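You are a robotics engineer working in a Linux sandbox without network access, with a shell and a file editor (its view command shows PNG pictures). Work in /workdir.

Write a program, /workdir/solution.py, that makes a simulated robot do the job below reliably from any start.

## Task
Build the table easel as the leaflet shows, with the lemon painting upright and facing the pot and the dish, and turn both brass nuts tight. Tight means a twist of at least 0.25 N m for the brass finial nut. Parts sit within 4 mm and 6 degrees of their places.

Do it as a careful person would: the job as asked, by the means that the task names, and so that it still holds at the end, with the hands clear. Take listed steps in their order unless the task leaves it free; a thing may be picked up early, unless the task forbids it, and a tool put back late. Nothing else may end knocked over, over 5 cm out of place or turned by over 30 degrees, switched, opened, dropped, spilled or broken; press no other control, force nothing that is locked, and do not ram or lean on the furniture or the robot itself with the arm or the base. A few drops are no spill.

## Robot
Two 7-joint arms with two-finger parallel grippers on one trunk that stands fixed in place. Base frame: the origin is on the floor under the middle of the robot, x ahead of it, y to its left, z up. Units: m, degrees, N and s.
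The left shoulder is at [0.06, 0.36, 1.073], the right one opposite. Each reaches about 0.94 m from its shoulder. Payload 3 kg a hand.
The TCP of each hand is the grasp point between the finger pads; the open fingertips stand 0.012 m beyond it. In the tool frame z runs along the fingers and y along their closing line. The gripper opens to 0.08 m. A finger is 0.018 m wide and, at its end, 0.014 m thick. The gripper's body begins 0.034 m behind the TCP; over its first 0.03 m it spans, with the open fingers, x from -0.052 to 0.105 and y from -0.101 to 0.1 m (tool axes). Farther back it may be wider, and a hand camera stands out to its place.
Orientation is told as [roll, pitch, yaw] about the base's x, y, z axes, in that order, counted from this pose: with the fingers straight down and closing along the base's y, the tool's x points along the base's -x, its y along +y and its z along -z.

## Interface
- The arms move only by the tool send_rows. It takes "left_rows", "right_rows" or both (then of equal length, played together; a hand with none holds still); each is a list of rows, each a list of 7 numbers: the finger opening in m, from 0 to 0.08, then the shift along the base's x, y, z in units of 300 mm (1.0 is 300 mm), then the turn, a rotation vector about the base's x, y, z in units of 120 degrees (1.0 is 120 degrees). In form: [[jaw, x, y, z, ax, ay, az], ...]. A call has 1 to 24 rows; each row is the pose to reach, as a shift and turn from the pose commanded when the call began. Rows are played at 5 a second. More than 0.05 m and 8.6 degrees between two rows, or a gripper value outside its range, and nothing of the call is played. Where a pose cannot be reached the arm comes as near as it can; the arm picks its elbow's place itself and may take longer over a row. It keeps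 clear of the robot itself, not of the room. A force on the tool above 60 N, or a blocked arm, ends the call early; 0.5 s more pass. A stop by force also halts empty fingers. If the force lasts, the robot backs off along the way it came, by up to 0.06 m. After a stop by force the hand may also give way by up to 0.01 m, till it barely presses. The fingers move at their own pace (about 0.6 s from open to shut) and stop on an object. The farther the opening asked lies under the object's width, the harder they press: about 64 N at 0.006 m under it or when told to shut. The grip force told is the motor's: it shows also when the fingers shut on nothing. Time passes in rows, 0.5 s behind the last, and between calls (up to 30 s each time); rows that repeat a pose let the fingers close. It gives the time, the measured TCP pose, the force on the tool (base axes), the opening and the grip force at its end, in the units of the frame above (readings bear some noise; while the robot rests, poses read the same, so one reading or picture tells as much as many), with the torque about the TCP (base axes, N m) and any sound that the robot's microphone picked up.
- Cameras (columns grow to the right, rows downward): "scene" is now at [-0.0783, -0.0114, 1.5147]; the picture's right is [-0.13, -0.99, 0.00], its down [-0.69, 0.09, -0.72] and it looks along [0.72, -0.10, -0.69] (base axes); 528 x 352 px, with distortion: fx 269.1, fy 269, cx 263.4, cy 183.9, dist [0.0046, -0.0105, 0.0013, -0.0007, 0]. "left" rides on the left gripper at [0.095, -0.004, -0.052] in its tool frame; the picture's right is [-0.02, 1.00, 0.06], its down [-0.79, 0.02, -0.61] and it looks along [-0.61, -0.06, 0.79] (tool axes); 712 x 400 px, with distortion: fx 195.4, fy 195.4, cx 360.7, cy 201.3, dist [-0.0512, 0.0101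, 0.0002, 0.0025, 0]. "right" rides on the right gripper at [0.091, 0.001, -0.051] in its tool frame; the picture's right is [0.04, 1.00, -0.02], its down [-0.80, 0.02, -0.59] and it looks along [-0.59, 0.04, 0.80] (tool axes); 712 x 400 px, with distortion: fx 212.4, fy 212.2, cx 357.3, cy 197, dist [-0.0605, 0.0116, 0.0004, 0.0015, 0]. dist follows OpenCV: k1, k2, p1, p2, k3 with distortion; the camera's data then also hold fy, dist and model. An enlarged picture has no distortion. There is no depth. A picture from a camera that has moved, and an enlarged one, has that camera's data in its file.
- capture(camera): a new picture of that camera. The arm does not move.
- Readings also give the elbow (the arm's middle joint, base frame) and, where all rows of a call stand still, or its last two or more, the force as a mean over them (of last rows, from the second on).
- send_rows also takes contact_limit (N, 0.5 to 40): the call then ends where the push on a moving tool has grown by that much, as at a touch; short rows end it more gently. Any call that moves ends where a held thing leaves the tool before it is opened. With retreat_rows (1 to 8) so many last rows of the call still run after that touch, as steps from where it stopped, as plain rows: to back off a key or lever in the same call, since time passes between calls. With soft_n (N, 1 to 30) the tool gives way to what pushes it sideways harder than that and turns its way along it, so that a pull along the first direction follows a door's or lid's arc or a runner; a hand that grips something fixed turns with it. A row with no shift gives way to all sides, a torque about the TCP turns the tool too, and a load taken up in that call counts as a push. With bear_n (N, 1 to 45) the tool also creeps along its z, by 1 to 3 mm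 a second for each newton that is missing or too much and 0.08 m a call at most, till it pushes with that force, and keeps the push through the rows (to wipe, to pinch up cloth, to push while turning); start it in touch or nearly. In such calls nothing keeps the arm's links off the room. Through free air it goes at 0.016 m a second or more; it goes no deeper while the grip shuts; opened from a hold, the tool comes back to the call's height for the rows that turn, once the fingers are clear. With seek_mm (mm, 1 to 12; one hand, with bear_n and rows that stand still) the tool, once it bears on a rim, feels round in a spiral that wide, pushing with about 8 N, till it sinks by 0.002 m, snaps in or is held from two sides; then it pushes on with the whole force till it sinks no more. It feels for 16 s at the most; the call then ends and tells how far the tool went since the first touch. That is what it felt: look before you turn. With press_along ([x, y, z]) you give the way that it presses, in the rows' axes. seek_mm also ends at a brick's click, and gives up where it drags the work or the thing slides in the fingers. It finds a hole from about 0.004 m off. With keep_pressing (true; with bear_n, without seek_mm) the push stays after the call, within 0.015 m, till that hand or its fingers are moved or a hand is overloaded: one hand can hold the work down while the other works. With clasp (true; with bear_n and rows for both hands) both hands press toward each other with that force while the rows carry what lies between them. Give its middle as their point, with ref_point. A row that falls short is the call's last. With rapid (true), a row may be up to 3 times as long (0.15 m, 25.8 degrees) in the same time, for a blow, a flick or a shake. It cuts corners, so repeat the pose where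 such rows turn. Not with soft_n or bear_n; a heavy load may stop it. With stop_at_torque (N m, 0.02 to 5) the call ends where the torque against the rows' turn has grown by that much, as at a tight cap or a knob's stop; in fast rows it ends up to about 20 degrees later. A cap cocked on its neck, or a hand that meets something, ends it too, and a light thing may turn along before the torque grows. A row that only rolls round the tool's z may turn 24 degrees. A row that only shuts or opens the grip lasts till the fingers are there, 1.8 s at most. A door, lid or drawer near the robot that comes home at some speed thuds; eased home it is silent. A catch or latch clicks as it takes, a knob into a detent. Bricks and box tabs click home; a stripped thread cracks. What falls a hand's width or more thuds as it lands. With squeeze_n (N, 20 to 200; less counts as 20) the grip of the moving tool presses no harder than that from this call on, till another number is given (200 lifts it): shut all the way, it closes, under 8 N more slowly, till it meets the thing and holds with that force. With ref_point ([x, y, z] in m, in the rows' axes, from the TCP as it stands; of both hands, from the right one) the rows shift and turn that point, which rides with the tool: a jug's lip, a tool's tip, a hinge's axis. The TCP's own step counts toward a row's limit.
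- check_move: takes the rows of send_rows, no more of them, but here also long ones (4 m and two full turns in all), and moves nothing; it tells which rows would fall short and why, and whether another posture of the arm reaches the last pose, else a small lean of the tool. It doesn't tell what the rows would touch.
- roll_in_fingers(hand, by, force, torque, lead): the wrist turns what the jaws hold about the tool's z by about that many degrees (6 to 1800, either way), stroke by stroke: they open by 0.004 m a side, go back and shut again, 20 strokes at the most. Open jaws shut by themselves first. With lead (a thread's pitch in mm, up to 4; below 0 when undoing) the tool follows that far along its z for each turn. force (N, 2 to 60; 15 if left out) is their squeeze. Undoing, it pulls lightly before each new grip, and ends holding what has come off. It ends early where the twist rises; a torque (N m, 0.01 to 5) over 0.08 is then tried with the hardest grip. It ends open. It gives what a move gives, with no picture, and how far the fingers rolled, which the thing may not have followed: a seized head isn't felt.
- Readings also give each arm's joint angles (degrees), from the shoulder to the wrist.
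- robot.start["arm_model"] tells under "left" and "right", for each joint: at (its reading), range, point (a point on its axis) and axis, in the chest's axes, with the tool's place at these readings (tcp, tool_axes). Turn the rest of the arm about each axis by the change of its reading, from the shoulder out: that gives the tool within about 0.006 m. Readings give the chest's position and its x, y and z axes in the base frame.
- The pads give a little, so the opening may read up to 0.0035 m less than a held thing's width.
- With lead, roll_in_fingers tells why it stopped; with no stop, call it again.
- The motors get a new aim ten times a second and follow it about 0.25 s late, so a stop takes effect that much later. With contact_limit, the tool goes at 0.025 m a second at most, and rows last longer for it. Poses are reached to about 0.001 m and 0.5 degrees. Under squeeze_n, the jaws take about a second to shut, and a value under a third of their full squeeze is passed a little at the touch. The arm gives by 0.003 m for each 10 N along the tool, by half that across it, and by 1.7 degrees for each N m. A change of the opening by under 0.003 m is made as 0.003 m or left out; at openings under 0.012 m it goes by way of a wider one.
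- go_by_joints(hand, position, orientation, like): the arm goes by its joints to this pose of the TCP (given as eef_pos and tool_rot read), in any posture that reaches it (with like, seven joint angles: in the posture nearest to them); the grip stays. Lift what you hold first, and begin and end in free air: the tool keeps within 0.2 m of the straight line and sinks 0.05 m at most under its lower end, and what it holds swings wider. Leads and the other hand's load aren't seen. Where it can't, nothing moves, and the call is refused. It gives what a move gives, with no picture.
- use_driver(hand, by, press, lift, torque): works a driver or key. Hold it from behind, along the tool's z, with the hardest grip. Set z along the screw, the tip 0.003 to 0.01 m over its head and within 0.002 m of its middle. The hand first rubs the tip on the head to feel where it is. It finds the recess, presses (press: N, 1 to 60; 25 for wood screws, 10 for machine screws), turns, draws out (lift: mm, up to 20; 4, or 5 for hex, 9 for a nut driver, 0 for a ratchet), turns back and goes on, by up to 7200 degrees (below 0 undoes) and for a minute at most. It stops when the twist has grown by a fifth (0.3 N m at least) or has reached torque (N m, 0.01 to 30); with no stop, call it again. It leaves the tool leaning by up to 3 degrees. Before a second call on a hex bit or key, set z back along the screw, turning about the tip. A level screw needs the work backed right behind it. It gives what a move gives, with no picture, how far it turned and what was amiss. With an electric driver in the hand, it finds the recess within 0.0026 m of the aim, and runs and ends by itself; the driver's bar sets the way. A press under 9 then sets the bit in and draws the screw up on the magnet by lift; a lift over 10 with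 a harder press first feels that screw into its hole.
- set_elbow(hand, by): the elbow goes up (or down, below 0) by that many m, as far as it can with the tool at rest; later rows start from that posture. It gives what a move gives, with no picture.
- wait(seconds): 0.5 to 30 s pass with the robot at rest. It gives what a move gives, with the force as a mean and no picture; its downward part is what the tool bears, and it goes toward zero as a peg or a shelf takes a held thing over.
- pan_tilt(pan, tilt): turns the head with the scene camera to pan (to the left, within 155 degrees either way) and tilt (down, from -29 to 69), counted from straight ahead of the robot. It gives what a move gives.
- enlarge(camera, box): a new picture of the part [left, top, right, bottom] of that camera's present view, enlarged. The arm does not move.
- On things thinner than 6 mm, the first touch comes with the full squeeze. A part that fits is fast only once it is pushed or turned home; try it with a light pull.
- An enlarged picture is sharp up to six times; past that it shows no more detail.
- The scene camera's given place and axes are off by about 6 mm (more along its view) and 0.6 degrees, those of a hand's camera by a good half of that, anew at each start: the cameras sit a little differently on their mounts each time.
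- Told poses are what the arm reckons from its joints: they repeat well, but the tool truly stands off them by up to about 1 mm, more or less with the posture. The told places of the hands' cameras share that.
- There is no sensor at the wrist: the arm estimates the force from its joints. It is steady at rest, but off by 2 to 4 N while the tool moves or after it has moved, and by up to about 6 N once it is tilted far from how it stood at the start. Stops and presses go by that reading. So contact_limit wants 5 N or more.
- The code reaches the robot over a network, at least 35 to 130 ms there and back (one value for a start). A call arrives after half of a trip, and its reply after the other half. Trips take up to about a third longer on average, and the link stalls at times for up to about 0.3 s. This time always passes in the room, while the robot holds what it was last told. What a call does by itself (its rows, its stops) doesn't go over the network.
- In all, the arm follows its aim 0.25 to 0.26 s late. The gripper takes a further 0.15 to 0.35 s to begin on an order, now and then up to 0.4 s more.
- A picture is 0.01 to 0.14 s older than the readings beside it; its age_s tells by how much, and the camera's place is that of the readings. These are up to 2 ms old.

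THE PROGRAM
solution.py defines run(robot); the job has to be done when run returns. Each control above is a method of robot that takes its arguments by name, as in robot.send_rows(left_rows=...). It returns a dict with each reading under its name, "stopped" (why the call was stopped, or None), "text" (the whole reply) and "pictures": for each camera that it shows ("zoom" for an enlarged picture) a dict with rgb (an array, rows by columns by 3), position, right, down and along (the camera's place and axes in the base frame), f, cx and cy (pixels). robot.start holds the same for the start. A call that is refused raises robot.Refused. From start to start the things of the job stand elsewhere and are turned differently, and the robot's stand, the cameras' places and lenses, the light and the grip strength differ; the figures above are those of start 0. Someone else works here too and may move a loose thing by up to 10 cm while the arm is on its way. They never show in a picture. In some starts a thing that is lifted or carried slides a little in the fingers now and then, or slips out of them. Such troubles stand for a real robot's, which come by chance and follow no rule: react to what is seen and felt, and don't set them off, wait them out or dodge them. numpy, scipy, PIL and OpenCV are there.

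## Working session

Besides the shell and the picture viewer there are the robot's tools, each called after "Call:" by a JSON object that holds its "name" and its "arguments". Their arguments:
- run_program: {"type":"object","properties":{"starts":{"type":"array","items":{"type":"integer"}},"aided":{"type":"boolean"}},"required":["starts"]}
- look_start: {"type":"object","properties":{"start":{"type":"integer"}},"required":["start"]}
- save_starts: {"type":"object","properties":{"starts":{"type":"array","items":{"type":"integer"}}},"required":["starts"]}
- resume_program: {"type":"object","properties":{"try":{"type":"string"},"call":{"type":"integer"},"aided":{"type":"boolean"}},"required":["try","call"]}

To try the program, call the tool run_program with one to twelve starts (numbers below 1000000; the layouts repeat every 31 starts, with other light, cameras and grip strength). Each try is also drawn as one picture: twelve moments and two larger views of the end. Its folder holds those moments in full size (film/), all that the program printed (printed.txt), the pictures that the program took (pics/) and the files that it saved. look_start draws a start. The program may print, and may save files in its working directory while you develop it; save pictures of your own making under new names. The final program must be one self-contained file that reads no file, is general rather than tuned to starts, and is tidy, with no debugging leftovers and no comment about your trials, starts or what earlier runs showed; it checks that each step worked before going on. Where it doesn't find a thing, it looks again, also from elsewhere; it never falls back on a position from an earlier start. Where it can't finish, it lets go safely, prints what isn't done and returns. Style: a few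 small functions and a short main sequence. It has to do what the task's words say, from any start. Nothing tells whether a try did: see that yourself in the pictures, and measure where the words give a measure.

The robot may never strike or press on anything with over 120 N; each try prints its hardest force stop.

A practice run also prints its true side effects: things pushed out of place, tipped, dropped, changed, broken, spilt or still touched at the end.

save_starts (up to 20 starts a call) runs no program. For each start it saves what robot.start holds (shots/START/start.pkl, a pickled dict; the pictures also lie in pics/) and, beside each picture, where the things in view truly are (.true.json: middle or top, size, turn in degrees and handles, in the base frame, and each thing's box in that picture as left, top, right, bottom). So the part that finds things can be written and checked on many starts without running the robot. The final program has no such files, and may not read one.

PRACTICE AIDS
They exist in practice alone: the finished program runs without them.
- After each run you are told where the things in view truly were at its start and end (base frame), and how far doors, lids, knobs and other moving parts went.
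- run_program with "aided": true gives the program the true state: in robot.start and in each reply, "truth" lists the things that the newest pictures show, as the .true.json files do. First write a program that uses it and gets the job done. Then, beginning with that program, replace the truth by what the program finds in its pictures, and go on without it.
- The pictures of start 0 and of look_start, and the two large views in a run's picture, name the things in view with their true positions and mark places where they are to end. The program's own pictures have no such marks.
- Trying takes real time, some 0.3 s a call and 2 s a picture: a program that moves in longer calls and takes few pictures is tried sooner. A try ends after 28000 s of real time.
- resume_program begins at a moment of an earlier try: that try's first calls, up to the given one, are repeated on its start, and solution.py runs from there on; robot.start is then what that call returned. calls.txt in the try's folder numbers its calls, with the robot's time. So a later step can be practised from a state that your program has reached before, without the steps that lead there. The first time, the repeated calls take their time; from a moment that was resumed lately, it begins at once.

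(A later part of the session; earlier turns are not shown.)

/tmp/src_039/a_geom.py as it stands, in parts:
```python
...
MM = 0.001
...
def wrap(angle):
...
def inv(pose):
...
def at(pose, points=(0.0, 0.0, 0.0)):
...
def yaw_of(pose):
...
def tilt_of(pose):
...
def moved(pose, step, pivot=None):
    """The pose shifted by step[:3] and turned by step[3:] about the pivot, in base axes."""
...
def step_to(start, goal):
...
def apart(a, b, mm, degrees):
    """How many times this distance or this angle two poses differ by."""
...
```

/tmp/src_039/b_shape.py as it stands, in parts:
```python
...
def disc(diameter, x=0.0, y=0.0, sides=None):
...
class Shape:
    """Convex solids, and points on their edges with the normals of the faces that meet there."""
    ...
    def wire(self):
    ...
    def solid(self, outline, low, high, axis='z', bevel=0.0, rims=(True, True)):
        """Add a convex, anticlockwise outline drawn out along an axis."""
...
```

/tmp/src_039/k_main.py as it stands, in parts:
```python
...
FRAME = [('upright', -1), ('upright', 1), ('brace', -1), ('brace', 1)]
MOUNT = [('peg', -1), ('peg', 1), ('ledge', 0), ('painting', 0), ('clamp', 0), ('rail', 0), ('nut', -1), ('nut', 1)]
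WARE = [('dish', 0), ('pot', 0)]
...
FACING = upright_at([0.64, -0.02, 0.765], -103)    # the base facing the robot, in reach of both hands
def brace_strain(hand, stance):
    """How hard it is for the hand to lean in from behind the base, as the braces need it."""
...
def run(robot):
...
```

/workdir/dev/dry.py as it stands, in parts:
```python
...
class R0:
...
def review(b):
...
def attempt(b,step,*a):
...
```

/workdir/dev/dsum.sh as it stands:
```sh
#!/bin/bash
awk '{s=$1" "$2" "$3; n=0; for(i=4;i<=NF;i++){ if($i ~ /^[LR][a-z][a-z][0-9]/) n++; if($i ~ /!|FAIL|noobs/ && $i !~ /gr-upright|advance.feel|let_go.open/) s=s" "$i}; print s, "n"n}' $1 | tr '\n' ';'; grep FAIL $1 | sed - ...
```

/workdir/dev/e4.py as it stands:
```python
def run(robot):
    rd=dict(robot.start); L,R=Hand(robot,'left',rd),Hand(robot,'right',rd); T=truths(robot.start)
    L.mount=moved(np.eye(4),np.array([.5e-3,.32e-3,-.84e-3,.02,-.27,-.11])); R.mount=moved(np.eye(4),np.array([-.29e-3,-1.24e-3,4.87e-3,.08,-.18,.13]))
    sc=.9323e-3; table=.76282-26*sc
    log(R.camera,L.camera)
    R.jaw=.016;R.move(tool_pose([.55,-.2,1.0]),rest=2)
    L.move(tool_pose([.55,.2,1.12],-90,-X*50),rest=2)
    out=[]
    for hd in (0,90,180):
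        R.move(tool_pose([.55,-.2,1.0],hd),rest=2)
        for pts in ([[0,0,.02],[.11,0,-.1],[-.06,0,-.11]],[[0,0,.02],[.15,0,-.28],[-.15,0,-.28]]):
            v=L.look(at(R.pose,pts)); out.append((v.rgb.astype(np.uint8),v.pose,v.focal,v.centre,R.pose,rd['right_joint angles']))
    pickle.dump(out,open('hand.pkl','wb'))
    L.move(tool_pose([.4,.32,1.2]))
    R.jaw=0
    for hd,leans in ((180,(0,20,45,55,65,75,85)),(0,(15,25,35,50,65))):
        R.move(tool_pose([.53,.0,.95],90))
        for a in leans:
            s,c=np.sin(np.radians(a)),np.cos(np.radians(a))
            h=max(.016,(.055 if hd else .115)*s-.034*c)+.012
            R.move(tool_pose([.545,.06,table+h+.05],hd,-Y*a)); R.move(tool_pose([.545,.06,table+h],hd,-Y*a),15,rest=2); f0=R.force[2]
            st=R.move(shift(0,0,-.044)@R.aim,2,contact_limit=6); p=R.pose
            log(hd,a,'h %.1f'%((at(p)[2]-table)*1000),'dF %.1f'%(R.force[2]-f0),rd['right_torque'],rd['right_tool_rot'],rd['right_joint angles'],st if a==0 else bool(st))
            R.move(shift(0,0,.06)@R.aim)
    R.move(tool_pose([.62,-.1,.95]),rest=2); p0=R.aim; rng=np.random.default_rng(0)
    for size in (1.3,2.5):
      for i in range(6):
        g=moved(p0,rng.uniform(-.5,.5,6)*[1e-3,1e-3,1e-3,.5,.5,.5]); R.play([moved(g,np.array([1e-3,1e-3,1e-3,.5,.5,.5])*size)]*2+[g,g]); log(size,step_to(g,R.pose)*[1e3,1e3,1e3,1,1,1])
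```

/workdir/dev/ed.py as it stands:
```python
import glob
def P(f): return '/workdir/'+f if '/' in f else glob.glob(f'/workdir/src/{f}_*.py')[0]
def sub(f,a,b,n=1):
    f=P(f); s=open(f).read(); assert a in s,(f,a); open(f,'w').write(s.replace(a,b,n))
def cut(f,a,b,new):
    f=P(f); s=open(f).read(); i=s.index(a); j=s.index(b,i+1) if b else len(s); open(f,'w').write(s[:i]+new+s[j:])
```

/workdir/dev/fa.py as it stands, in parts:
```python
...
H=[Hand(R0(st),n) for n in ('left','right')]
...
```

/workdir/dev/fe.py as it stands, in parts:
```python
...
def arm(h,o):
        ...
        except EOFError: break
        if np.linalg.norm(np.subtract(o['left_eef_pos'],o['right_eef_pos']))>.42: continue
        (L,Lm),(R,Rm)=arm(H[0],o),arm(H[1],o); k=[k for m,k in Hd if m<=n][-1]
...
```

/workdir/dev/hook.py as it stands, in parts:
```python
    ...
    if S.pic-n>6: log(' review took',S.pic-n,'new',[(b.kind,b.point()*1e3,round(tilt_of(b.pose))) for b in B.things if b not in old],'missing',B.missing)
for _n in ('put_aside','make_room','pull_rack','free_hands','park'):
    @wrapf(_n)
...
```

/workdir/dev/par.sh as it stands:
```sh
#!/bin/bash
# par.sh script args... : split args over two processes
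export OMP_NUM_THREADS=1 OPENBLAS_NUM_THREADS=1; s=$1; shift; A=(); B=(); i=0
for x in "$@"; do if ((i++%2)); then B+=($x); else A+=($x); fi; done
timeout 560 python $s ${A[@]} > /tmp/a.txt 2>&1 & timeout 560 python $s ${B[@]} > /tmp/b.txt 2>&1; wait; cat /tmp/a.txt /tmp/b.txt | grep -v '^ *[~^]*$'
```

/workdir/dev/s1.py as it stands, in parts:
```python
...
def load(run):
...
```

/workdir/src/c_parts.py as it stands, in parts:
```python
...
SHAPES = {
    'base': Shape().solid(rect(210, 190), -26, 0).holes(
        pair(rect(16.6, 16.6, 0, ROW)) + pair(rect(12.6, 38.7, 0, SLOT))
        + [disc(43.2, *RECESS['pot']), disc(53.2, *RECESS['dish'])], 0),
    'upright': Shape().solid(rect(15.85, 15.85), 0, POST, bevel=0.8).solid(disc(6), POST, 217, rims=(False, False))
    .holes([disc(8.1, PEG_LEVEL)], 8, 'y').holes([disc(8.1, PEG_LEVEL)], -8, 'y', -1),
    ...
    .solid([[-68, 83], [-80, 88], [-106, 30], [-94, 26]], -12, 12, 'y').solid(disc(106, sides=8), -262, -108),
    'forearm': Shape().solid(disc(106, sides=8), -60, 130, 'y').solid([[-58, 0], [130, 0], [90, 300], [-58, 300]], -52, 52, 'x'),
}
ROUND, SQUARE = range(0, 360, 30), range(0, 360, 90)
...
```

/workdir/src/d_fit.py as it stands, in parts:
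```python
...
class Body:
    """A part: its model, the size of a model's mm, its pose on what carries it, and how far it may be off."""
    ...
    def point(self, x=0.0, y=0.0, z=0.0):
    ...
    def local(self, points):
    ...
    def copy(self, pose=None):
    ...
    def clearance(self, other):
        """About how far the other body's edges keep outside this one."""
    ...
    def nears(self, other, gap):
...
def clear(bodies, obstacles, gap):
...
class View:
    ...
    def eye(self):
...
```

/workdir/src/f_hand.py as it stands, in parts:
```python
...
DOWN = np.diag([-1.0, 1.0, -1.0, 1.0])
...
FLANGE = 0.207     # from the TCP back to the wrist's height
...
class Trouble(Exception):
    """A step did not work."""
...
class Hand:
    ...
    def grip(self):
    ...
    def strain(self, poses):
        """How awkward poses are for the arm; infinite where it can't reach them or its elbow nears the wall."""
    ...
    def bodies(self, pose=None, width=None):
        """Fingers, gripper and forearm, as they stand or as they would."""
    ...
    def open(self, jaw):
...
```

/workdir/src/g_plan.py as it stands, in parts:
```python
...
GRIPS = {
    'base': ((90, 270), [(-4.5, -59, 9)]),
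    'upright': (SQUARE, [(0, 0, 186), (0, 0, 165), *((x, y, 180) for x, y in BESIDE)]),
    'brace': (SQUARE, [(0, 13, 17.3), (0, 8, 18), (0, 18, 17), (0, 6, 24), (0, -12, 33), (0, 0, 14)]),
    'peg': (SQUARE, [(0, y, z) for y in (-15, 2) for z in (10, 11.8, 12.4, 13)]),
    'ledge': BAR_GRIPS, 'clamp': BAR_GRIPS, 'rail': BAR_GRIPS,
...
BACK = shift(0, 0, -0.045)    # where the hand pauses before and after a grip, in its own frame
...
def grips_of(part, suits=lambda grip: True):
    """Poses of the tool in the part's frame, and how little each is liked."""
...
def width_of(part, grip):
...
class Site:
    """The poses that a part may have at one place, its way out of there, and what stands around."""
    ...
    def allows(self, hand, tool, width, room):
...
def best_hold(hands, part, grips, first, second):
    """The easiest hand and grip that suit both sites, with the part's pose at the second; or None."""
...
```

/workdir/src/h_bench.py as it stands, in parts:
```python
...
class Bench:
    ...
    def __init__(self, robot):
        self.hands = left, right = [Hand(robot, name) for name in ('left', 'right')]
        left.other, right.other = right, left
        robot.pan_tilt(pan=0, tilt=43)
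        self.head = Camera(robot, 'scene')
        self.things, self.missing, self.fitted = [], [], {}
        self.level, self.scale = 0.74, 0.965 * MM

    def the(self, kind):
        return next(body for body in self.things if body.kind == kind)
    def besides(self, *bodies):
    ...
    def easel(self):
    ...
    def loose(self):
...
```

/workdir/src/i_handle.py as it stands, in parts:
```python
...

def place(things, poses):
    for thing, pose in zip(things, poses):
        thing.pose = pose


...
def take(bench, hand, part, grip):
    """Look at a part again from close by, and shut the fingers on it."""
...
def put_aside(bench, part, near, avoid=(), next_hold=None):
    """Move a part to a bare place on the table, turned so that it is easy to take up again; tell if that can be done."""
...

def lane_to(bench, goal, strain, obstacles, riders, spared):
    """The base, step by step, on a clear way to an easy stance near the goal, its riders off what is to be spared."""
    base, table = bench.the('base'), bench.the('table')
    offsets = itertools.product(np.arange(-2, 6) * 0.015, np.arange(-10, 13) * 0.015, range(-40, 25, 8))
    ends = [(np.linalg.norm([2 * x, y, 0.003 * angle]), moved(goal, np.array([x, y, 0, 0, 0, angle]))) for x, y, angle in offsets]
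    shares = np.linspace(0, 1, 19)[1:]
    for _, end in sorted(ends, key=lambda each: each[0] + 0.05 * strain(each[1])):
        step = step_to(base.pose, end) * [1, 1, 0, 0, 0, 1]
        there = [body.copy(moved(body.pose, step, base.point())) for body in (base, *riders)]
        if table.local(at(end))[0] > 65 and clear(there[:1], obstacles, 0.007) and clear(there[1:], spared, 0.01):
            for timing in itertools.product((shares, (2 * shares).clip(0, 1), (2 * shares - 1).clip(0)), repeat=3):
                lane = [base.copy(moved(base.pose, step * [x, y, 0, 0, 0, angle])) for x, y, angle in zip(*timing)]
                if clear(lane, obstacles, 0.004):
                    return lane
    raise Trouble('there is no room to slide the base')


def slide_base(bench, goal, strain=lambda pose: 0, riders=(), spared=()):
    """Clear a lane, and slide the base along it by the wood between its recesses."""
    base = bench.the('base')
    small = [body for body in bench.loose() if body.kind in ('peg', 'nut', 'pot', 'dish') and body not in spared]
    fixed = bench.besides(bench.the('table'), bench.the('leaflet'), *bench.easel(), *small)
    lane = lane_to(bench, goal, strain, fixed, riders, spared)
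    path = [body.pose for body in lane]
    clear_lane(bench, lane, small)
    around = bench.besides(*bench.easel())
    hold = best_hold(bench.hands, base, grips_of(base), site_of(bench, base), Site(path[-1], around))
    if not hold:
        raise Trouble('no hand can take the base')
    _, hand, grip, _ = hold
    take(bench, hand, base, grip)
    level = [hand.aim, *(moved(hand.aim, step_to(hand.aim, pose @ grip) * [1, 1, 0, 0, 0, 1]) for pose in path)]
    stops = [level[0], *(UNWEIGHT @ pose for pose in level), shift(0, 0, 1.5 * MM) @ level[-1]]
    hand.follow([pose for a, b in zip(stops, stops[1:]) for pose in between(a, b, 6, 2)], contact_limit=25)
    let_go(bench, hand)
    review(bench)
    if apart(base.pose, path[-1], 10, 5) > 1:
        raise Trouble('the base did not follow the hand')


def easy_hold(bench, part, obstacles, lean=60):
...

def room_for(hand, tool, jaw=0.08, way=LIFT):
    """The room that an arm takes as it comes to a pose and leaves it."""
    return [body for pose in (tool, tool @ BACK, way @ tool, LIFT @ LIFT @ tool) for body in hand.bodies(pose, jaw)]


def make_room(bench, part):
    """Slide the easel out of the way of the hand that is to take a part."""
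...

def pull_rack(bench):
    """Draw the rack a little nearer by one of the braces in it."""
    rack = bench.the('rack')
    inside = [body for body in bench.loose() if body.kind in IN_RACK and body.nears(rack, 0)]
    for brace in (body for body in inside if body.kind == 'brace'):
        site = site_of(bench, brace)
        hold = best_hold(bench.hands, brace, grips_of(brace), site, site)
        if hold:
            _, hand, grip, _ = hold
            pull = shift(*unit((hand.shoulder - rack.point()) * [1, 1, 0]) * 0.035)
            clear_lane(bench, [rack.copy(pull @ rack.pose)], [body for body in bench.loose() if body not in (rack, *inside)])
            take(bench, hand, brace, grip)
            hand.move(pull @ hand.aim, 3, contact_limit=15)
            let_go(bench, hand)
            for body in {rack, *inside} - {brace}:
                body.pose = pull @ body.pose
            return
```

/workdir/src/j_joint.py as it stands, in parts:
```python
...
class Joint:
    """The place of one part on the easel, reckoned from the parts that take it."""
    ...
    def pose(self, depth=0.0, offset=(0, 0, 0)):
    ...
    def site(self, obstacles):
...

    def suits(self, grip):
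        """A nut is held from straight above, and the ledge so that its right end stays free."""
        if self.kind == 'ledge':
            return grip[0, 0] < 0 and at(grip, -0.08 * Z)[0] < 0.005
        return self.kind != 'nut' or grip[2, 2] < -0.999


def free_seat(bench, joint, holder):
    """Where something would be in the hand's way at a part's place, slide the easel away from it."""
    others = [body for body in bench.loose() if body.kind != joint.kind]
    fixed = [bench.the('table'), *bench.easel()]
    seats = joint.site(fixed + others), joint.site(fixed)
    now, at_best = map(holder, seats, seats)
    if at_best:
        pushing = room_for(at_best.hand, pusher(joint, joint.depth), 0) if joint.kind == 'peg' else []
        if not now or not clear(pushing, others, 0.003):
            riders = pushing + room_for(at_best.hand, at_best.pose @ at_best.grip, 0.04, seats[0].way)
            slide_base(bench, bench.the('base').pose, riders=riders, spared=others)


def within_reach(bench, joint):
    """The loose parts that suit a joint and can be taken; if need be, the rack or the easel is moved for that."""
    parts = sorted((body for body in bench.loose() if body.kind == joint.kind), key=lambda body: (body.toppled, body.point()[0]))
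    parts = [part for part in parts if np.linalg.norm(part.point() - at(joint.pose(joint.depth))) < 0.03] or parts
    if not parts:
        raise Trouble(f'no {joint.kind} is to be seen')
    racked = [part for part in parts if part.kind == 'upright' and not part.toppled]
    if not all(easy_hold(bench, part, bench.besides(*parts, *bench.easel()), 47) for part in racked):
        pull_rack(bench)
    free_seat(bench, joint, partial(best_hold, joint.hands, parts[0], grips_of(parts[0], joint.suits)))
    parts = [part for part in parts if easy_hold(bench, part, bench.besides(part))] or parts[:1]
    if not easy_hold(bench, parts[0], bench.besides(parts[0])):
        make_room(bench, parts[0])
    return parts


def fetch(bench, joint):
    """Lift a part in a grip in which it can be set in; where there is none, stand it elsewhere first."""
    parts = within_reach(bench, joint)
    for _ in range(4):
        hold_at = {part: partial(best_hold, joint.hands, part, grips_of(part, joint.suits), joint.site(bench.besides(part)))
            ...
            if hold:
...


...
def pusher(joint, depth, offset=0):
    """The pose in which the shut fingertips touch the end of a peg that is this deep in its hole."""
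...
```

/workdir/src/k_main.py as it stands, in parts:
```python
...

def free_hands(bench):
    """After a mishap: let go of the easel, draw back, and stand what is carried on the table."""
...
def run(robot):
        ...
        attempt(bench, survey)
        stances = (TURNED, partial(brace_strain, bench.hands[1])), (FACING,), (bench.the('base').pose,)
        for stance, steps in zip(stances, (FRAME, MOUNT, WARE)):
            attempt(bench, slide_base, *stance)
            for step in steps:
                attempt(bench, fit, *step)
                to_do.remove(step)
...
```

```bash
cd /workdir/dev && cat > ff.py <<'E'
import sys; sys.argv[1:]=['none']
from fe import *
def calls(d):
    f=open(f'/workdir/runs/{d}/arm.pkl','rb')
    while 1:
        try: yield pickle.load(f)
        except EOFError: return
def closest(a,b):
    p=at(inv(a.pose)@b.pose,b.shape.wire*b.scale).T/a.scale
    d=np.min([(n@p-o[:,None]).max(0) for n,o in a.shape.solids],0); i=d.argmin(); return round(d[i]),a.kind,p[:,i].round(),b.kind,b.shape.wire[i].round()
m=pickle.load(open('/workdir/runs/047_start182/m0299.pkl','rb')); U=[Body(*t[:3]) for t in m['things'] if t[0]=='upright'][0]
for n,o in calls('047_start182'):
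    if n in(297,298,301,302,303): print(n,*closest(arm(H[1],o)[0][1],U))
for d,a,b in (('047_start181',0,2000),('047_start184',0,900),('045_start139',500,900)):
  for n,o in calls(d):
    if a<=n<=b and np.linalg.norm(np.subtract(o['left_eef_pos'],o['right_eef_pos']))<.42:
        (L,_),(R,_)=arm(H[0],o),arm(H[1],o)
        c=min([('L',)+closest(x,y) for x in L for y in R]+[('R',)+closest(y,x) for x in L for y in R],key=lambda c:c[1])
        if c[1]<3: print(d[-3:],n,*c,o['left_tool_rot'],o['right_tool_rot'])
E
python ff.py
```

```text
297 41 forearm [-40.  83. -81.] upright [  3.   1. 217.]
298 6 forearm [-24.  95. -50.] upright [  2.   2. 217.]
301 -22 forearm [-23.  95. -14.] upright [  0.   3. 217.]
302 -22 forearm [-23.  95. -15.] upright [  0.   3. 217.]
303 -3 forearm [-30.  86. -38.] upright [  3.   1. 217.]
181 531 L -11 forearm [41. 24. 98.] gripper [ -53.    0. -262.] [0.0, -14.1, 159.8] [-0.8, -28.7, -19.2]
181 532 L -12 forearm [40. 25. 98.] gripper [ -53.    0. -262.] [0.0, -14.1, 159.8] [-0.8, -28.7, -19.3]
184 545 R -5 forearm [ 47. -53.  42.] forearm [ 52. 114. 117.] [0.1, -14.1, 157.8] [0.5, -30.3, -20.3]
184 546 L -5 forearm [ 47. 108. 112.] forearm [ 52. -58.  37.] [0.1, -14.1, 157.8] [0.4, -29.9, -20.2]
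139 554 R -5 forearm [-47. 110.  23.] gripper [ -53.    0. -262.] [-0.9, -35.5, -13.6] [-0.5, -3.8, 166.7]
139 555 R -5 forearm [-47. 111.  24.] gripper [ -53.    0. -262.] [-0.9, -35.6, -13.6] [-0.5, -3.8, 166.7]
```

```bash
cd /workdir/dev && ls ../runs/*/arm.pkl | cut -d/ -f3 | cut -c1-3 | uniq -c | tr '\n' ' '; grep -l "leant on" ../runs/*/log.txt | cut -d/ -f3 | tr '\n' ' '; for r in 036_start124:446 036_start131:356 036_start130:214; do awk -v n=${r#*:} '/ == /&&$1<n{h=$0} END{print h}' ../runs/${r%:*}/log.txt; done; grep -n "ARM_GAP" ../src/*.py | cut -c1-170
```

```text
      4 025       1 026       1 027       1 028       1 029       1 030       1 031       1 032       1 033       1 034       1 035       8 036       1 037       1 038       4 039       5 040       8 041       4 042       1 043       1 044      12 045       7 046       8 047       1 048       1 049       1 050       1 051       1 052       1 053 014_start4 025_start16 036_start124 036_start130 036_start131 047_start182  445   930 == 10 fit ledge 0 real 1213 cpu 49
 355   660 == 9 fit peg 1 real 790 cpu 60
 205   373 == 6 fit brace 1 real 435 cpu 33
../src/f_hand.py:11:ARM_GAP = 0.025    # kept between the two arms
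../src/g_plan.py:57:                and clear(arm[3:], self.obstacles, 0.008 + 3 * room) and clear(arm, hand.other.at_home, ARM_GAP + 2 * room)
../src/g_plan.py:99:        return all(clear(bodies, obstacles, gap) and clear(bodies, other_arm, gap + ARM_GAP)
```

```bash
cd /workdir/dev && cat > fg.py <<'E'
import sys; sys.argv[1:]=['none']
from fe import *
exec(open('ff.py').read().split('m=pickle')[0].split('import *')[1])
for d,a,b in (('036_start124',445,447),('036_start131',355,357),('036_start130',212,216),('025_start16',281,284)):
  ms=sorted(glob.glob(f'/workdir/runs/{d}/m????.pkl')); m=pickle.load(open([x for x in ms if int(x[-8:-4])<=b][-1],'rb')); T=[Body(*t[:3]) for t in m['things']+m['bodies'] if t[0] in SHAPES]
  for n,o in calls(d):
    if a<=n<=b:
        (L,Lm),(R,Rm)=arm(H[0],o),arm(H[1],o)
        c=min([('L',)+closest(x,y) for x in L for y in R]+[('R',)+closest(y,x) for x in L for y in R],key=lambda c:c[1])
        e=min([closest(x,y) for x in (L[1],R[1]) for y in T],key=lambda c:c[0]); em=min([closest(x,y)[0] for x in (Lm[1],Rm[1]) for y in T])
        print(d[-3:],n,*(c if c[1]<30 else ()),'|',*e[:4],em,o['left_elbow'])
E
python fg.py
```

```text
124 446 | 168 forearm [-220.   -4.  -91.] upright 141 [0.1221, 0.397, 1.3908]
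124 447 | 168 forearm [-220.   -4.  -91.] upright 141 [0.1229, 0.398, 1.3908]
131 356 | 132 forearm [ -94. -171. -157.] upright 100 [0.1258, 0.427, 1.3858]
131 357 | 133 forearm [ -95. -171. -157.] upright 100 [0.124, 0.4221, 1.387]
130 213 | 33 forearm [-65.  51. -57.] upright 47 [0.0587, 0.343, 1.3991]
130 214 | -1 forearm [-29.  52. -39.] upright 13 [0.0587, 0.343, 1.3991]
130 215 | -2 forearm [-29.  51. -39.] upright 12 [0.0587, 0.343, 1.3991]
130 216 | 28 forearm [-63.  53. -49.] upright 38 [0.0587, 0.343, 1.3991]
t16 282 | -15 forearm [ -9. 109. -33.] upright -15 [0.059, 0.351, 1.3992]
t16 283 | -19 forearm [-10. 110. -28.] upright -18 [0.059, 0.3519, 1.399]
t16 284 | -19 forearm [-10. 111. -28.] upright -18 [0.059, 0.3519, 1.399]
```

```bash
cd /workdir/dev && python - <<'E'
from ed import *
sub('c',"""    'forearm': Shape().solid(disc(106, sides=8), -60, 130, 'y').solid([[-58, 0], [130, 0], [90, 300], [-58, 300]], -52, 52, 'x'),
""","""    'forearm': Shape().solid(disc(106, sides=8), -60, 75, 'y').solid(disc(80, sides=8), 75, 130, 'y')
    .solid([[-58, 0], [130, 0], [70, 300], [-58, 300]], -40, 40, 'x'),
""")
sub('f','ARM_GAP = 0.025 ','ARM_GAP = 0.02  ')
s=open('dsum.sh').read().replace("sed -E 's/![^ ]*//g' | cut -c1-700","sed -E 's/![^ ]*//g; s/array|[0-9]{9,}//g; s/ +/ /g' | cut -c1-600"); open('dsum.sh','w').write(s)
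E
python mk.py 99; ./par.sh dry.py $(seq 0 15) > /tmp/dryA.txt; ./dsum.sh /tmp/dryA.txt
```

```text
0 48s 1333 n30;2 43s 1148 n26;4 26s 623 FAIL n15;6 27s 250 FAIL n6;8 38s 1152 n27;10 57s 1330 n33;12 100s 435 FAIL n11;14 69s 1252 n29;1 42s 1208 n28;3 34s 285 FAIL n7;5 67s 1218 n27;7 64s 1266 n29;9 35s 704 FAIL n17;11 73s 1167 n27;13 41s 1190 n27;15 38s 1092 n25;4 26s 623 Rpe0 Rnu0 Lba0 [0.61 -0.04 -143] Rup0 Rup0 Rbr25 Rbr20 Lba0 [0.64 -0.02 -103] Rpe30 Lup15 Rpe0 Lpe35 Rup10 Lle20 Rle52 [(([ 0.67, -0.01, 0.96, -103. , 19.49, -4.5 , 0. ]), 0., []), (([ 0.67, -0.01, 0.99, -103. , 19.49, -4.5 , 0. ]), 0., []), (([ 0.54, 0.33, 1.18, 0. , 0. , -0. , 0. ]), 3., []), (([ 0.54, 0.33, 1.23, 0. , 0. , -0. , 0. ]), 2., []), (([ 0.54, 0.33, 1.28, 0. , 0. , -0. , 0. ]), 1., [])] FAIL fit ('ledge', 0) left hand: there is no clear way
6 27s 250 Lpe0 Rpe0 Rdi0 Lba0 [0.62 -0.06 -143] Rup20 Rup25 FAIL fit ('brace', -1) no grip on the brace serves
12 100s 435 Rpe0 Rpe0 Rnu0 Rnu0 Lba5 [0.60 -0.04 -143] Rup10 Rup15 Rbr5 Rbr20 Rbr10 Rbr30 FAIL slide_base the peg is in the way, and no hand can take it
3 34s 285 Lpe0 Rnu0 Rnu0 Lba0 [0.62 -0.06 -143] Rup30 Rup30 Lba0 FAIL fit ('brace', -1) no grip on the brace serves
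9 35s 704 Rnu0 Lba5 [0.62 -0.06 -143] Rup0 Rup5 Rbr15 Rbr5 Rbr30 Rnu5 Lba0 [0.64 -0.02 -103] Rpe0 Rpe30 Lup15 Rpe10 Lpe30 Rup20 Lle25 Rle52 [(([ 0.67, -0.02, 0.96, -103. , 24.36, -5.62, 0. ]), 0., []), (([ 0.67, -0.02, 0.99, -103. , 24.36, -5.62, 0. ]), 0., [('forearm', 'forearm')]), (([ 0.54, 0.33, 1.18, 0. , 0. , -0. , 0. ]), 3., []), (([ 0.54, 0.33, 1.23, 0. , 0. , -0. , 0. ]), 2., []), (([ 0.54, 0.33, 1.28, 0. , 0. , -0. , 0. ]), 1., [])] FAIL fit ('ledge', 0) left hand: there is no clear way
```

```bash
cd /workdir/dev && ./par.sh dry.py $(seq 16 30) > /tmp/dryB.txt; ./dsum.sh /tmp/dryB.txt
```

```text
16 53s 1296 n31;18 46s 1220 n28;20 65s 1187 n27;22 38s 1076 n24;24 29s 371 FAIL n9;26 102s 1281 n30;28 41s 1259 n29;30 50s 1130 n26;17 48s 1202 n27;19 44s 1252 n30;21 57s 1291 n29;23 49s 1175 n27;25 46s 1278 n29;27 37s 793 FAIL n19;29 58s 1210 n27;24 29s 371 Rpe5 Rdi5 Rnu0 Lba0 [0.62 -0.05 -143] Rup35 Rup30 Rbr15 Rbr15 Lba0 FAIL fit ('brace', 1) no grip on the brace serves
27 37s 793 Rpe0 Rpe0 Rnu0 Lba0 [0.62 -0.05 -143] Rup35 Rup30 Rbr10 Rbr25 Rbr10 Rbr20 Lba0 [0.64 -0.02 -103] Rpe5 Rpe35 Lup10 Lpe35 Rup10 Lba0 Lle10 Rle52 [(([ 0.68, -0.04, 0.97, -111. , 9.34, -3.58, 0. ]), 0., []), (([ 0.68, -0.04, 0.99, -111. , 9.34, -3.58, 0. ]), 0., []), (([ 0.54, 0.33, 1.18, 0. , 0. , -0. , 0. ]), 3., []), (([ 0.54, 0.33, 1.23, 0. , 0. , -0. , 0. ]), 2., []), (([ 0.54, 0.33, 1.28, 0. , 0. , -0. , 0. ]), 1., [])] FAIL fit ('ledge', 0) left hand: there is no clear way
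```

```bash
cd /workdir/dev && python - <<'E'
from ed import *
sub('j',"at(grip, -0.08 * Z)[0] < 0.005","max(at(grip)[0], at(grip, -FLANGE * Z)[0]) < 0.005")
E
python mk.py 99; cat > fh.py <<'E'
import dry,lib
from dry import *
def at2(b,step,*a):
    try:
        if step is not survey: review(b)
        step(b,*a)
    except Trouble as e:
        print(dry.S,e,*[o for o in OUT if o[0]!='!']); base=b.the('base'); print(' base',base.point()[:2].round(3),round(yaw_of(base.pose)),'strain',brace_strain(b.hands[1],base.pose))
        kind=a[0] if step is fit else 'peg'
        for p in [x for x in b.loose() if x.kind==kind]:
            h=easy_hold(b,p,b.besides(p)); h2=easy_hold(b,p,b.besides(p,*b.easel()))
            print(' part',p.point().round(3),round(yaw_of(p.pose)),h and (h.hand.name,round(h.cost,1),round(tilt_of(h.grip@DOWN)),at(h.grip).round(3)),h2 and round(h2.cost,1))
            if step is fit:
                j=Joint(b,*a); s=j.site(b.besides(p)); h=best_hold(j.hands,p,grips_of(p),s,s); print('  seat',h and (h.hand.name,round(h.cost,1),round(tilt_of(h.grip@DOWN))))
        pickle.dump([(x.kind,x.pose,x.scale) for x in b.things],open(f'/tmp/w{dry.S}.pkl','wb'))
        raise StopIteration
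lib.attempt=at2
for dry.S in map(int,sys.argv[1:]):
    OUT.clear()
    try: lib.run(R0(st))
    except StopIteration: pass
E
./par.sh fh.py 12 6 4 3 9 24
```

```text
12 the peg is in the way, and no hand can take it Rpe0 Rpe0 Rnu0 Rnu0 Lba5 Rup10 Rup15 Rbr5 Rbr20 Rbr10 Rbr30
 base [ 0.6  -0.04] -143 strain 0.9205801312155312
 part [ 0.6  -0.28  0.74] -60 ('right', np.float64(0.0), 0, array([ 0.  , -0.01,  0.01])) 0.0
 part [ 0.66 -0.18  0.74] -60 None 0.0
6 no grip on the brace serves Lpe0 Rpe0 Rdi0 Lba0 Rup20 Rup25
 base [ 0.62 -0.06] -143 strain 0.9689519631692984
 part [ 0.8  -0.08  0.78] -94 None 0.8
  seat ('right', np.float64(3.0), 20)
 part [ 0.8  -0.13  0.78] -94 ('right', np.float64(2.1), 5, array([ 0.  , -0.01,  0.03])) 0.4
  seat None
3 no grip on the brace serves Lpe0 Rnu0 Rnu0 Lba0 Rup30 Rup30 Lba0
 base [ 0.62 -0.04] -143 strain 1.0586312031045488
 part [ 0.83 -0.08  0.77] -71 None 1.1
  seat ('right', np.float64(3.0), 20)
 part [ 0.84 -0.13  0.77] -71 ('right', np.float64(2.6), 15, array([ 0.  , -0.01,  0.03])) 1.1
  seat ('right', np.float64(3.0), 20)
24 no grip on the brace serves Rpe5 Rdi5 Rnu0 Lba0 Rup35 Rup30 Rbr15 Rbr15 Lba0
 base [ 0.62 -0.04] -143 strain 1.0622939076200824
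 part [ 0.83 -0.11  0.77] -67 None 0.9
  seat ('right', np.float64(2.7), 30)
```

```bash
cd /workdir/dev && python - <<'E'
from ed import *
sub('j',"max(at(grip)[0], at(grip, -FLANGE * Z)[0]) < 0.005","all(at(grip, -back * Z)[0] < 0.005 for back in (0.08, FLANGE))")
sub('j','''    free_seat(bench, joint, partial(best_hold, joint.hands, parts[0], grips_of(parts[0], joint.suits)))
''','''    free_seat(bench, joint, parts[0])
    parts = [part for part in parts if joint.hold(part, bench.besides(part))] or parts
''')
sub('j','''    def suits(self, grip):''','''    def hold(self, part, obstacles):
        """The easiest hold in which the part can be set in, if there is one."""
        seat = self.site(obstacles)
        return best_hold(self.hands, part, grips_of(part, self.suits), seat, seat)

    def suits(self, grip):''')
sub('j','def free_seat(bench, joint, holder):','def free_seat(bench, joint, part):')
sub('j','''    seats = joint.site(fixed + others), joint.site(fixed)
    now, at_best = map(holder, seats, seats)
''','''    now, at_best = joint.hold(part, fixed + others), joint.hold(part, fixed)
''')
sub('j','0.04, seats[0].way)','0.04, joint.site(fixed).way)')
sub('i','clear(there[1:], spared, 0.01)','clear(there[1:], spared, 0.016)')
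sub('i','''('peg', 'nut', 'pot', 'dish') and body not in spared]''','''('peg', 'nut', 'pot', 'dish') and body not in spared
             and easy_hold(bench, body, bench.besides(body))]''')
E
python mk.py 99; ./par.sh fh.py 12 6 27 3 4 24
```

```text
6 no grip on the brace serves Lpe0 Rpe0 Rdi0 Lba0 Rup20 Rup25 Lba0
 base [ 0.62 -0.03] -143 strain 1.191515364483408
 part [ 0.8  -0.08  0.78] -94 ('right', np.float64(2.3), 10, array([ 0.  , -0.01,  0.03])) 0.8
  seat None
 part [ 0.8  -0.13  0.78] -94 ('right', np.float64(1.4), 5, array([0.  , 0.  , 0.01])) 0.4
  seat ('right', np.float64(2.3), 25)
```

```bash
cd /workdir/dev && python - <<'E'
from ed import *
cut('j','def within_reach(bench, joint):','def fetch','''def within_reach(bench, joint):
    """The loose parts that can be taken and set in a joint; if need be, the rack or the easel is moved for that."""
    def prospects(part):
        return bool(easy_hold(bench, part, bench.besides(part))), bool(joint.hold(part, bench.besides(part)))

    parts = sorted((body for body in bench.loose() if body.kind == joint.kind), key=lambda body: (body.toppled, body.point()[0]))
    parts = [part for part in parts if np.linalg.norm(part.point() - at(joint.pose(joint.depth))) < 0.03] or parts
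    if not parts:
        raise Trouble(f'no {joint.kind} is to be seen')
    racked = [part for part in parts if part.kind == 'upright' and not part.toppled]
    if not all(easy_hold(bench, part, bench.besides(*parts, *bench.easel()), 47) for part in racked):
        pull_rack(bench)
    likeliest = max(parts, key=prospects)
    free_seat(bench, joint, likeliest)
    if not easy_hold(bench, likeliest, bench.besides(likeliest)):
        make_room(bench, likeliest)
    return [part for part in parts if all(prospects(part))]


''')
sub('j','if body.kind != joint.kind]\n    fixed','if body is not part]\n    fixed')
E
python mk.py 99; ./par.sh dry.py $(seq 0 15) > /tmp/dryA.txt; ./dsum.sh /tmp/dryA.txt
```

```text
0 58s 1353 n30;2 53s 1148 n26;4 47s 1148 n27;6 10s 278 FAIL n7;8 34s 658 FAIL n15;10 62s 1342 n33;12 60s 1249 !gr-peg@fetch/lift/move/follow n30;14 79s 1252 n29;1 53s 1208 n28;3 55s 1215 n29;5 74s 1218 n27;7 61s 1266 n29;9 57s 1174 n28;11 79s 1167 n27;13 50s 1180 n27;15 46s 1105 n25;6 10s 278 Lpe0 Rpe0 Rdi0 Lba0 [0.62 -0.06 -143] Rup20 Rup25 Lba0 FAIL fit ('brace', -1) no grip on the brace serves
8 34s 658 Rnu0 Lba0 [0.62 -0.05 -143] Rup0 Rup0 Rbr25 Rbr20 Lba0 [0.64 -0.02 -103] Rpe0 Rpe30 Lup15 Rpe0 Lpe35 Rup5 Lba0 Lle5 FAIL fit ('ledge', 0) the right hand cannot hold the ledge
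```

```bash
cd /workdir/dev && ./par.sh dry.py $(seq 16 30) > /tmp/dryB.txt; ./dsum.sh /tmp/dryB.txt
```

```text
16 58s 1281 n31;18 52s 1220 n28;20 51s 1187 n27;22 47s 1076 n24;24 72s 1328 n32;26 65s 1281 n30;28 54s 1259 n29;30 58s 1130 n26;17 54s 1191 n27;19 48s 1250 n30;21 62s 1309 n29;23 51s 1175 n27;25 54s 1268 n29;27 53s 1254 n29;29 72s 1210 n27;
```

```bash
cd /workdir/dev && cat > fi.py <<'E'
import dry,lib
from dry import *
lh=lib.lend_hand
def lend(b,hand,part,grips,poses):
    free=hand.other; arm=[x for p in poses for x in hand.bodies(p)]; site=Site(part.pose,b.besides(part),way=np.eye(4)); R=[]
    for g in grips:
        t=part.pose@g
        if part.kind!='upright' or site.allows(free,t,width_of(part,g),6*MM):
            gap=min((min(a.clearance(c),c.clearance(a)),a.kind[:2]+c.kind[:2]) for a in free.bodies(t,.07) for c in arm); s=float(free.strain(t))
            R.append((round(s-200*min(gap[0],.035),1),int(site.allows(free,t,width_of(part,g),6*MM)),round(s,1),round(gap[0]*1e3),gap[1]))
    base=b.the('base'); OUT.append('{'+part.kind[:2]+' '+' '.join(map(str,min(R)))+(f' y{base.point()[1]:.2f} {yaw_of(base.pose):.0f}' if part.kind=='ledge' else '')+'}')
    return lh(b,hand,part,grips,poses)
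lib.lend_hand=lend
sb=lib.slide_base
def slide(b,*a,**k):
    import traceback; sb(b,*a,**k); p=b.the('base').pose
    if k: OUT.append('{'+traceback.extract_stack()[-2].name+f' {p[0,3]:.2f} {p[1,3]:.2f} {yaw_of(p):.0f}'+'}')
lib.slide_base=slide
for dry.S in map(int,sys.argv[1:]):
    OUT.clear()
    try: lib.run(R0(st))
    except StopIteration: pass
    print(dry.S,*[o for o in OUT if o[0] in '{F'],flush=True)
E
./par.sh fi.py 6 8 9 27 29 5; python fh.py 6
```

```text
6 {free_seat 0.65 0.03 -127} FAIL fit ('brace', -1) no grip on the brace serves
9 {up -2.5 1 0.6 16 grgr} {up -2.8 1 0.8 18 figr} {le -3.0 1 3.1 31 fofo y-0.02 -103} {cl -4.3 1 2.7 42 grgr} {cl -4.3 1 2.7 63 grgr}
29 {up -2.8 1 0.8 18 figr} {up -3.1 1 0.5 18 figr} {le 1.8 1 3.3 7 fofo y0.01 -111} {cl -4.3 1 2.7 40 grgr} {cl -4.3 1 2.7 63 grgr}
8 {up -2.6 1 0.6 16 grgr} {up -3.2 1 0.3 18 grgr} {make_room 0.64 -0.03 -127} {le 3.4 1 3.5 1 fofo y-0.03 -127} FAIL fit ('ledge', 0) the right hand cannot hold the ledge
27 {up -3.1 1 0.5 18 figr} {up -3.2 1 0.4 18 figr} {make_room 0.64 -0.06 -103} {le -1.8 1 3.1 25 grgr y-0.06 -103} {cl -4.3 1 2.7 42 grgr} {cl -4.3 1 2.7 63 grgr}
5 {up -2.9 1 0.7 18 figr} {up -3.2 1 0.4 18 figr} {le 0.7 1 3.1 12 fofo y0.05 -103} {cl -4.3 1 2.7 38 grgr} {cl -4.3 1 2.7 62 grgr}
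6 no grip on the brace serves Lpe0 Rpe0 Rdi0 Lba0 Rup20 Rup25 Lba0
 base [0.65 0.04] -127 strain inf
 part [ 0.8  -0.08  0.78] -94 ('right', np.float64(4.3), 0, array([ 0.  , -0.01,  0.03])) 0.8
  seat None
 part [ 0.8  -0.13  0.78] -94 ('right', np.float64(2.1), 5, array([ 0.  , -0.01,  0.03])) 0.4
  seat None
```

```bash
cd /workdir/dev && cp -r ../src /tmp/src_bak1 && python - <<'E'
from ed import *
cut('i','def lane_to(','    path = [body.pose for body in lane]','''def lane_to(bench, obstacles, serves):
    """The base, step by step, on a clear way to an easy stance that serves, near the one that is wanted."""
    base, table, (goal, strain) = bench.the('base'), bench.the('table'), bench.stance
    offsets = itertools.product(np.arange(-2, 6) * 0.015, np.arange(-10, 13) * 0.015, range(-40, 25, 8))
    ends = [(np.linalg.norm([2 * x, y, 0.003 * angle]), moved(goal, np.array([x, y, 0, 0, 0, angle]))) for x, y, angle in offsets]
    shares = np.linspace(0, 1, 19)[1:]
    for _, end in sorted(ends, key=lambda each: each[0] + 0.05 * strain(each[1])):
        step = step_to(base.pose, end) * [1, 1, 0, 0, 0, 1]
        there = base.copy(moved(base.pose, step))
        if table.local(at(end))[0] > 65 and clear([there], obstacles, 0.007) and serves(there.pose):
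            for timing in itertools.product((shares, (2 * shares).clip(0, 1), (2 * shares - 1).clip(0)), repeat=3):
                lane = [base.copy(moved(base.pose, step * [x, y, 0, 0, 0, angle])) for x, y, angle in zip(*timing)]
                if clear(lane, obstacles, 0.004):
                    return lane
    raise Trouble('there is no room to slide the base')


def slide_base(bench, serves=lambda stance: True):
    """Clear a lane, and slide the base along it by the wood between its recesses."""
    base = bench.the('base')
    small = [body for body in bench.loose() if body.kind in SMALL and easy_hold(bench, body, bench.besides(body))]
    lane = lane_to(bench, bench.besides(bench.the('table'), bench.the('leaflet'), *bench.easel(), *small), serves)
''')
cut('i','def room_for(','def pull_rack','''def unhem(bench, part):
    """Move a neighbour away from a part that no hand can take."""
    neighbours = [body for body in bench.loose() if body is not part and body.kind in GRIPS and body.nears(part, 0.08)]
    if not any(put_aside(bench, body, body.point(), [body.copy()]) for body in sorted(neighbours, key=part.clearance)):
        raise Trouble(f'no hand can take the {part.kind} as it lies')


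''')
sub('i','def place(things, poses):',"SMALL = ('peg', 'nut', 'pot', 'dish')\n\n\ndef place(things, poses):")
cut('j','    def hold(self, part, obstacles):','    def suits','')
cut('j','def free_seat(','def fetch','''def has_access(bench, joint, part):
    """Whether a part can be taken and set in a joint, as the easel stands."""
    seat, others = joint.site(bench.besides(part)), [body for body in bench.loose() if body is not part]
    pushes = [pusher(joint, joint.depth), pusher(joint, 0) @ BACK] if joint.kind == 'peg' else []
    return bool(all(clear(joint.hands[0].bodies(pose, 0), others, 0.003) for pose in pushes)
                and best_hold(joint.hands, part, grips_of(part, joint.suits), seat, seat)
                and easy_hold(bench, part, seat.obstacles))


def make_room(bench, joint, parts):
    """Slide the easel to where one of the parts can be both taken and set in."""
    def serves(stance):
        base.pose = stance
        verdict = apart(stance, now, 10, 4) > 1 and any(has_access(bench, joint, part) for part in parts)
        base.pose = now
        return verdict

    base = bench.the('base')
    now = base.pose
    slide_base(bench, serves)


def within_reach(bench, joint):
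    """The loose parts that can be taken and set in a joint; if need be, other things are moved for that."""
    for _ in range(4):
        parts = sorted((body for body in bench.loose() if body.kind == joint.kind), key=lambda body: (body.toppled, body.point()[0]))
        parts = [part for part in parts if np.linalg.norm(part.point() - at(joint.pose(joint.depth))) < 0.03] or parts
        if not parts:
            raise Trouble(f'no {joint.kind} is to be seen')
        racked = [part for part in parts if part.kind == 'upright' and not part.toppled]
        if not all(easy_hold(bench, part, bench.besides(*parts, *bench.easel()), 47) for part in racked):
            pull_rack(bench)
        ready = [part for part in parts if has_access(bench, joint, part)]
        if ready:
            return ready
        if any(easy_hold(bench, part, bench.besides(part, *bench.easel())) for part in parts):
            make_room(bench, joint, parts)
        else:
            unhem(bench, parts[0])
    raise Trouble(f'there is no room to fit the {joint.kind}')


''')
sub('j',"all(at(grip, -back * Z)[0] < 0.005 for back in (0.08, FLANGE))","at(grip, -0.08 * Z)[0] < 0.005 and at(grip, -FLANGE * Z)[0] < -0.025")
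sub('k',"(FACING,), (bench.the('base').pose,)","(FACING, facing_strain), (bench.the('base').pose, lambda stance: 0)")
sub('k','''        for stance, steps in zip(stances, (FRAME, MOUNT, WARE)):
            attempt(bench, slide_base, *stance)
''','''        for stance, steps in zip(stances, (FRAME, MOUNT, WARE)):
            bench.stance = stance
            attempt(bench, slide_base)
''')
sub('k','def free_hands(bench):','''def facing_strain(stance):
    """How hard it is for both hands to work on the easel at once."""
    return abs(wrap(yaw_of(stance) - yaw_of(FACING))) / 12


def free_hands(bench):''')
sub('h',"        self.level, self.scale = 0.74, 0.965 * MM\n","        self.level, self.scale = 0.74, 0.965 * MM\n        self.stance = None    # where the base is wanted for the work in hand, and the strain of other places\n")
s=open('hook.py').read().replace("('put_aside','make_room',","('put_aside','unhem','make_room',"); open('hook.py','w').write(s)
E
python mk.py 99; ./par.sh dry.py $(seq 0 15) > /tmp/dryA.txt; ./dsum.sh /tmp/dryA.txt
```

```text
0 65s 1402 n31;2 44s 1141 n26;4 41s 589 FAIL n14;6 67s 1297 n31;8 39s 1159 n27;10 58s 1344 n34;12 52s 1247 !gr-peg@fetch/lift/move/follow n30;14 67s 1251 n29;1 42s 1206 n28;3 51s 1245 n29;5 64s 1215 n27;7 47s 1262 n29;9 43s 1173 n28;11 72s 1167 n27;13 81s 1251 n29;15 43s 1127 n26;4 41s 589 Rpe0 Rnu0 Lba0 [0.61 -0.04 -143] Rup0 Rup0 Rbr25 Rbr20 Lba0 [0.64 -0.02 -103] Rpe30 Lup15 Rpe0 Lpe35 Rup10 Lle5 [(([ 0.76, 0.13, 0.79, -171. , 0.78, -4.94, 0. ]), 0., []), (([ 0.76, 0.13, 0.82, -171. , 0.78, -4.94, 0. ]), 0., []), (([ 0.61, 0.43, 0.79, 60. , -4.33, 2.5 , 0. ]), 3., []), (([ 0.61, 0.43, 0.84, 60. , -4.33, 2.5 , 0. ]), 2., []), (([ 0.61, 0.43, 0.89, 60. , -4.33, 2.5 , 0. ]), 1., [])] FAIL fit ('ledge', 0) left hand: there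 is no clear way
```

```bash
cd /workdir/dev && ./par.sh dry.py $(seq 16 30) > /tmp/dryB.txt; ./dsum.sh /tmp/dryB.txt; cat /tmp/dryA.txt /tmp/dryB.txt | sort -n | sed -E 's/![^ ]*//g' | awk '{s=$1; for(i=4;i<=NF;i++) if($i ~ /^\[|\]$|^-?0\.|Lle|ba[0-9]/) s=s" "$i; print s}' | sed -E 's/[LR]ba[0-9]+ \[/[/g; s/\[[^]]*\]([^[]*)$/|\1/'
```

```text
16 56s 1307 n32;18 41s 1217 n28;20 38s 1188 n27;22 32s 1076 n24;24 58s 1329 n32;26 51s 1301 n30;28 39s 1259 n29;30 45s 1130 n26;17 41s 1194 n27;19 60s 1247 n30;21 55s 1290 n29;23 36s 1174 n27;25 44s 1283 n29;27 48s 1292 n30;29 45s 1148 n26;0 [0.62 -0.06 -143] [0.64 -0.02 -103] Lle25 Lle10 Lba5 |
1 [0.62 -0.06 -143] [0.64 -0.02 -103] Lle10 |
2 [0.62 -0.06 -143] [0.64 -0.02 -103] Lle10 |
3 [0.62 -0.06 -143] Lba0 [0.64 -0.02 -103] Lle10 |
4 [0.61 -0.04 -143] [0.64 -0.02 -103] Lle5 [(array([ 0.76, 0.13, 0.79, 0.78, 0. 0.37278536316439587, []), 0.76, 0.13, 0.82, 0.78, 0. 0.3729785044312425, []), 0.61, 0.43, 0.79, 0. []), 0.61, 0.43, 0.84, 0. []), 0.61, 0.43, 0.89, 0. |)]
5 [0.60 0.07 -151] [0.61 0.05 -103] Lle10 |
6 [0.62 -0.06 -143] Lba0 Lba0 [0.64 -0.02 -103] Lle0 |
7 [0.62 -0.06 -143] [0.64 -0.02 -103] Lle10 |
8 [0.62 -0.05 -143] [0.64 -0.02 -103] Lba0 Lle0 |
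9 [0.62 -0.06 -143] [0.64 -0.02 -103] Lle25 Lle10 |
10 [0.62 -0.06 -143] Lba0 Lba0 [0.64 -0.02 -103] Lle10 |
11 [0.62 -0.05 -143] [0.64 -0.02 -103] Lle15 |
12 [0.60 -0.04 -143] [0.64 -0.02 -103] Lle10 |
13 [0.62 -0.05 -143] [0.64 -0.02 -103] Lle20 Lba5 Lba5 Lba5 |
14 [0.59 -0.04 -135] [0.64 -0.02 -103] Lle10 |
15 [0.62 -0.05 -143] [0.64 -0.02 -103] Lba0 Lle25 Lle10 |
16 [0.62 -0.05 -143] [0.64 -0.04 -103] Lba0 Lle25 Lle10 |
17 [0.62 -0.05 -143] [0.64 -0.02 -103] Lba0 Lle20 |
18 [0.62 -0.06 -143] [0.64 -0.02 -103] Lle10 |
19 [0.62 -0.06 -143] Lba0 Lba0 [0.64 -0.02 -103] Lle10 |
20 [0.62 -0.05 -143] [0.64 -0.02 -103] Lle10 |
21 [0.62 -0.06 -143] [0.64 -0.02 -103] Lba0 Lle10 |
22 [0.62 -0.06 -143] [0.64 -0.02 -103] Lle20 |
23 [0.62 -0.06 -143] [0.64 -0.02 -103] Lle10 |
24 [0.62 -0.05 -143] Lba0 [0.64 -0.02 -103] Lle10 |
25 [0.62 -0.05 -143] Lba0 [0.64 -0.02 -103] Lle25 |
26 [0.62 -0.06 -143] [0.64 0.01 -103] Lle10 |
27 [0.62 -0.05 -143] [0.64 -0.02 -103] Lba0 Lle10 Lle10 |
28 [0.62 -0.05 -143] [0.64 -0.02 -103] Lle20 |
29 [0.61 0.02 -151] [0.62 0.02 -103] Lle10 |
30 [0.62 -0.06 -143] [0.64 -0.02 -103] Lle15 |
```

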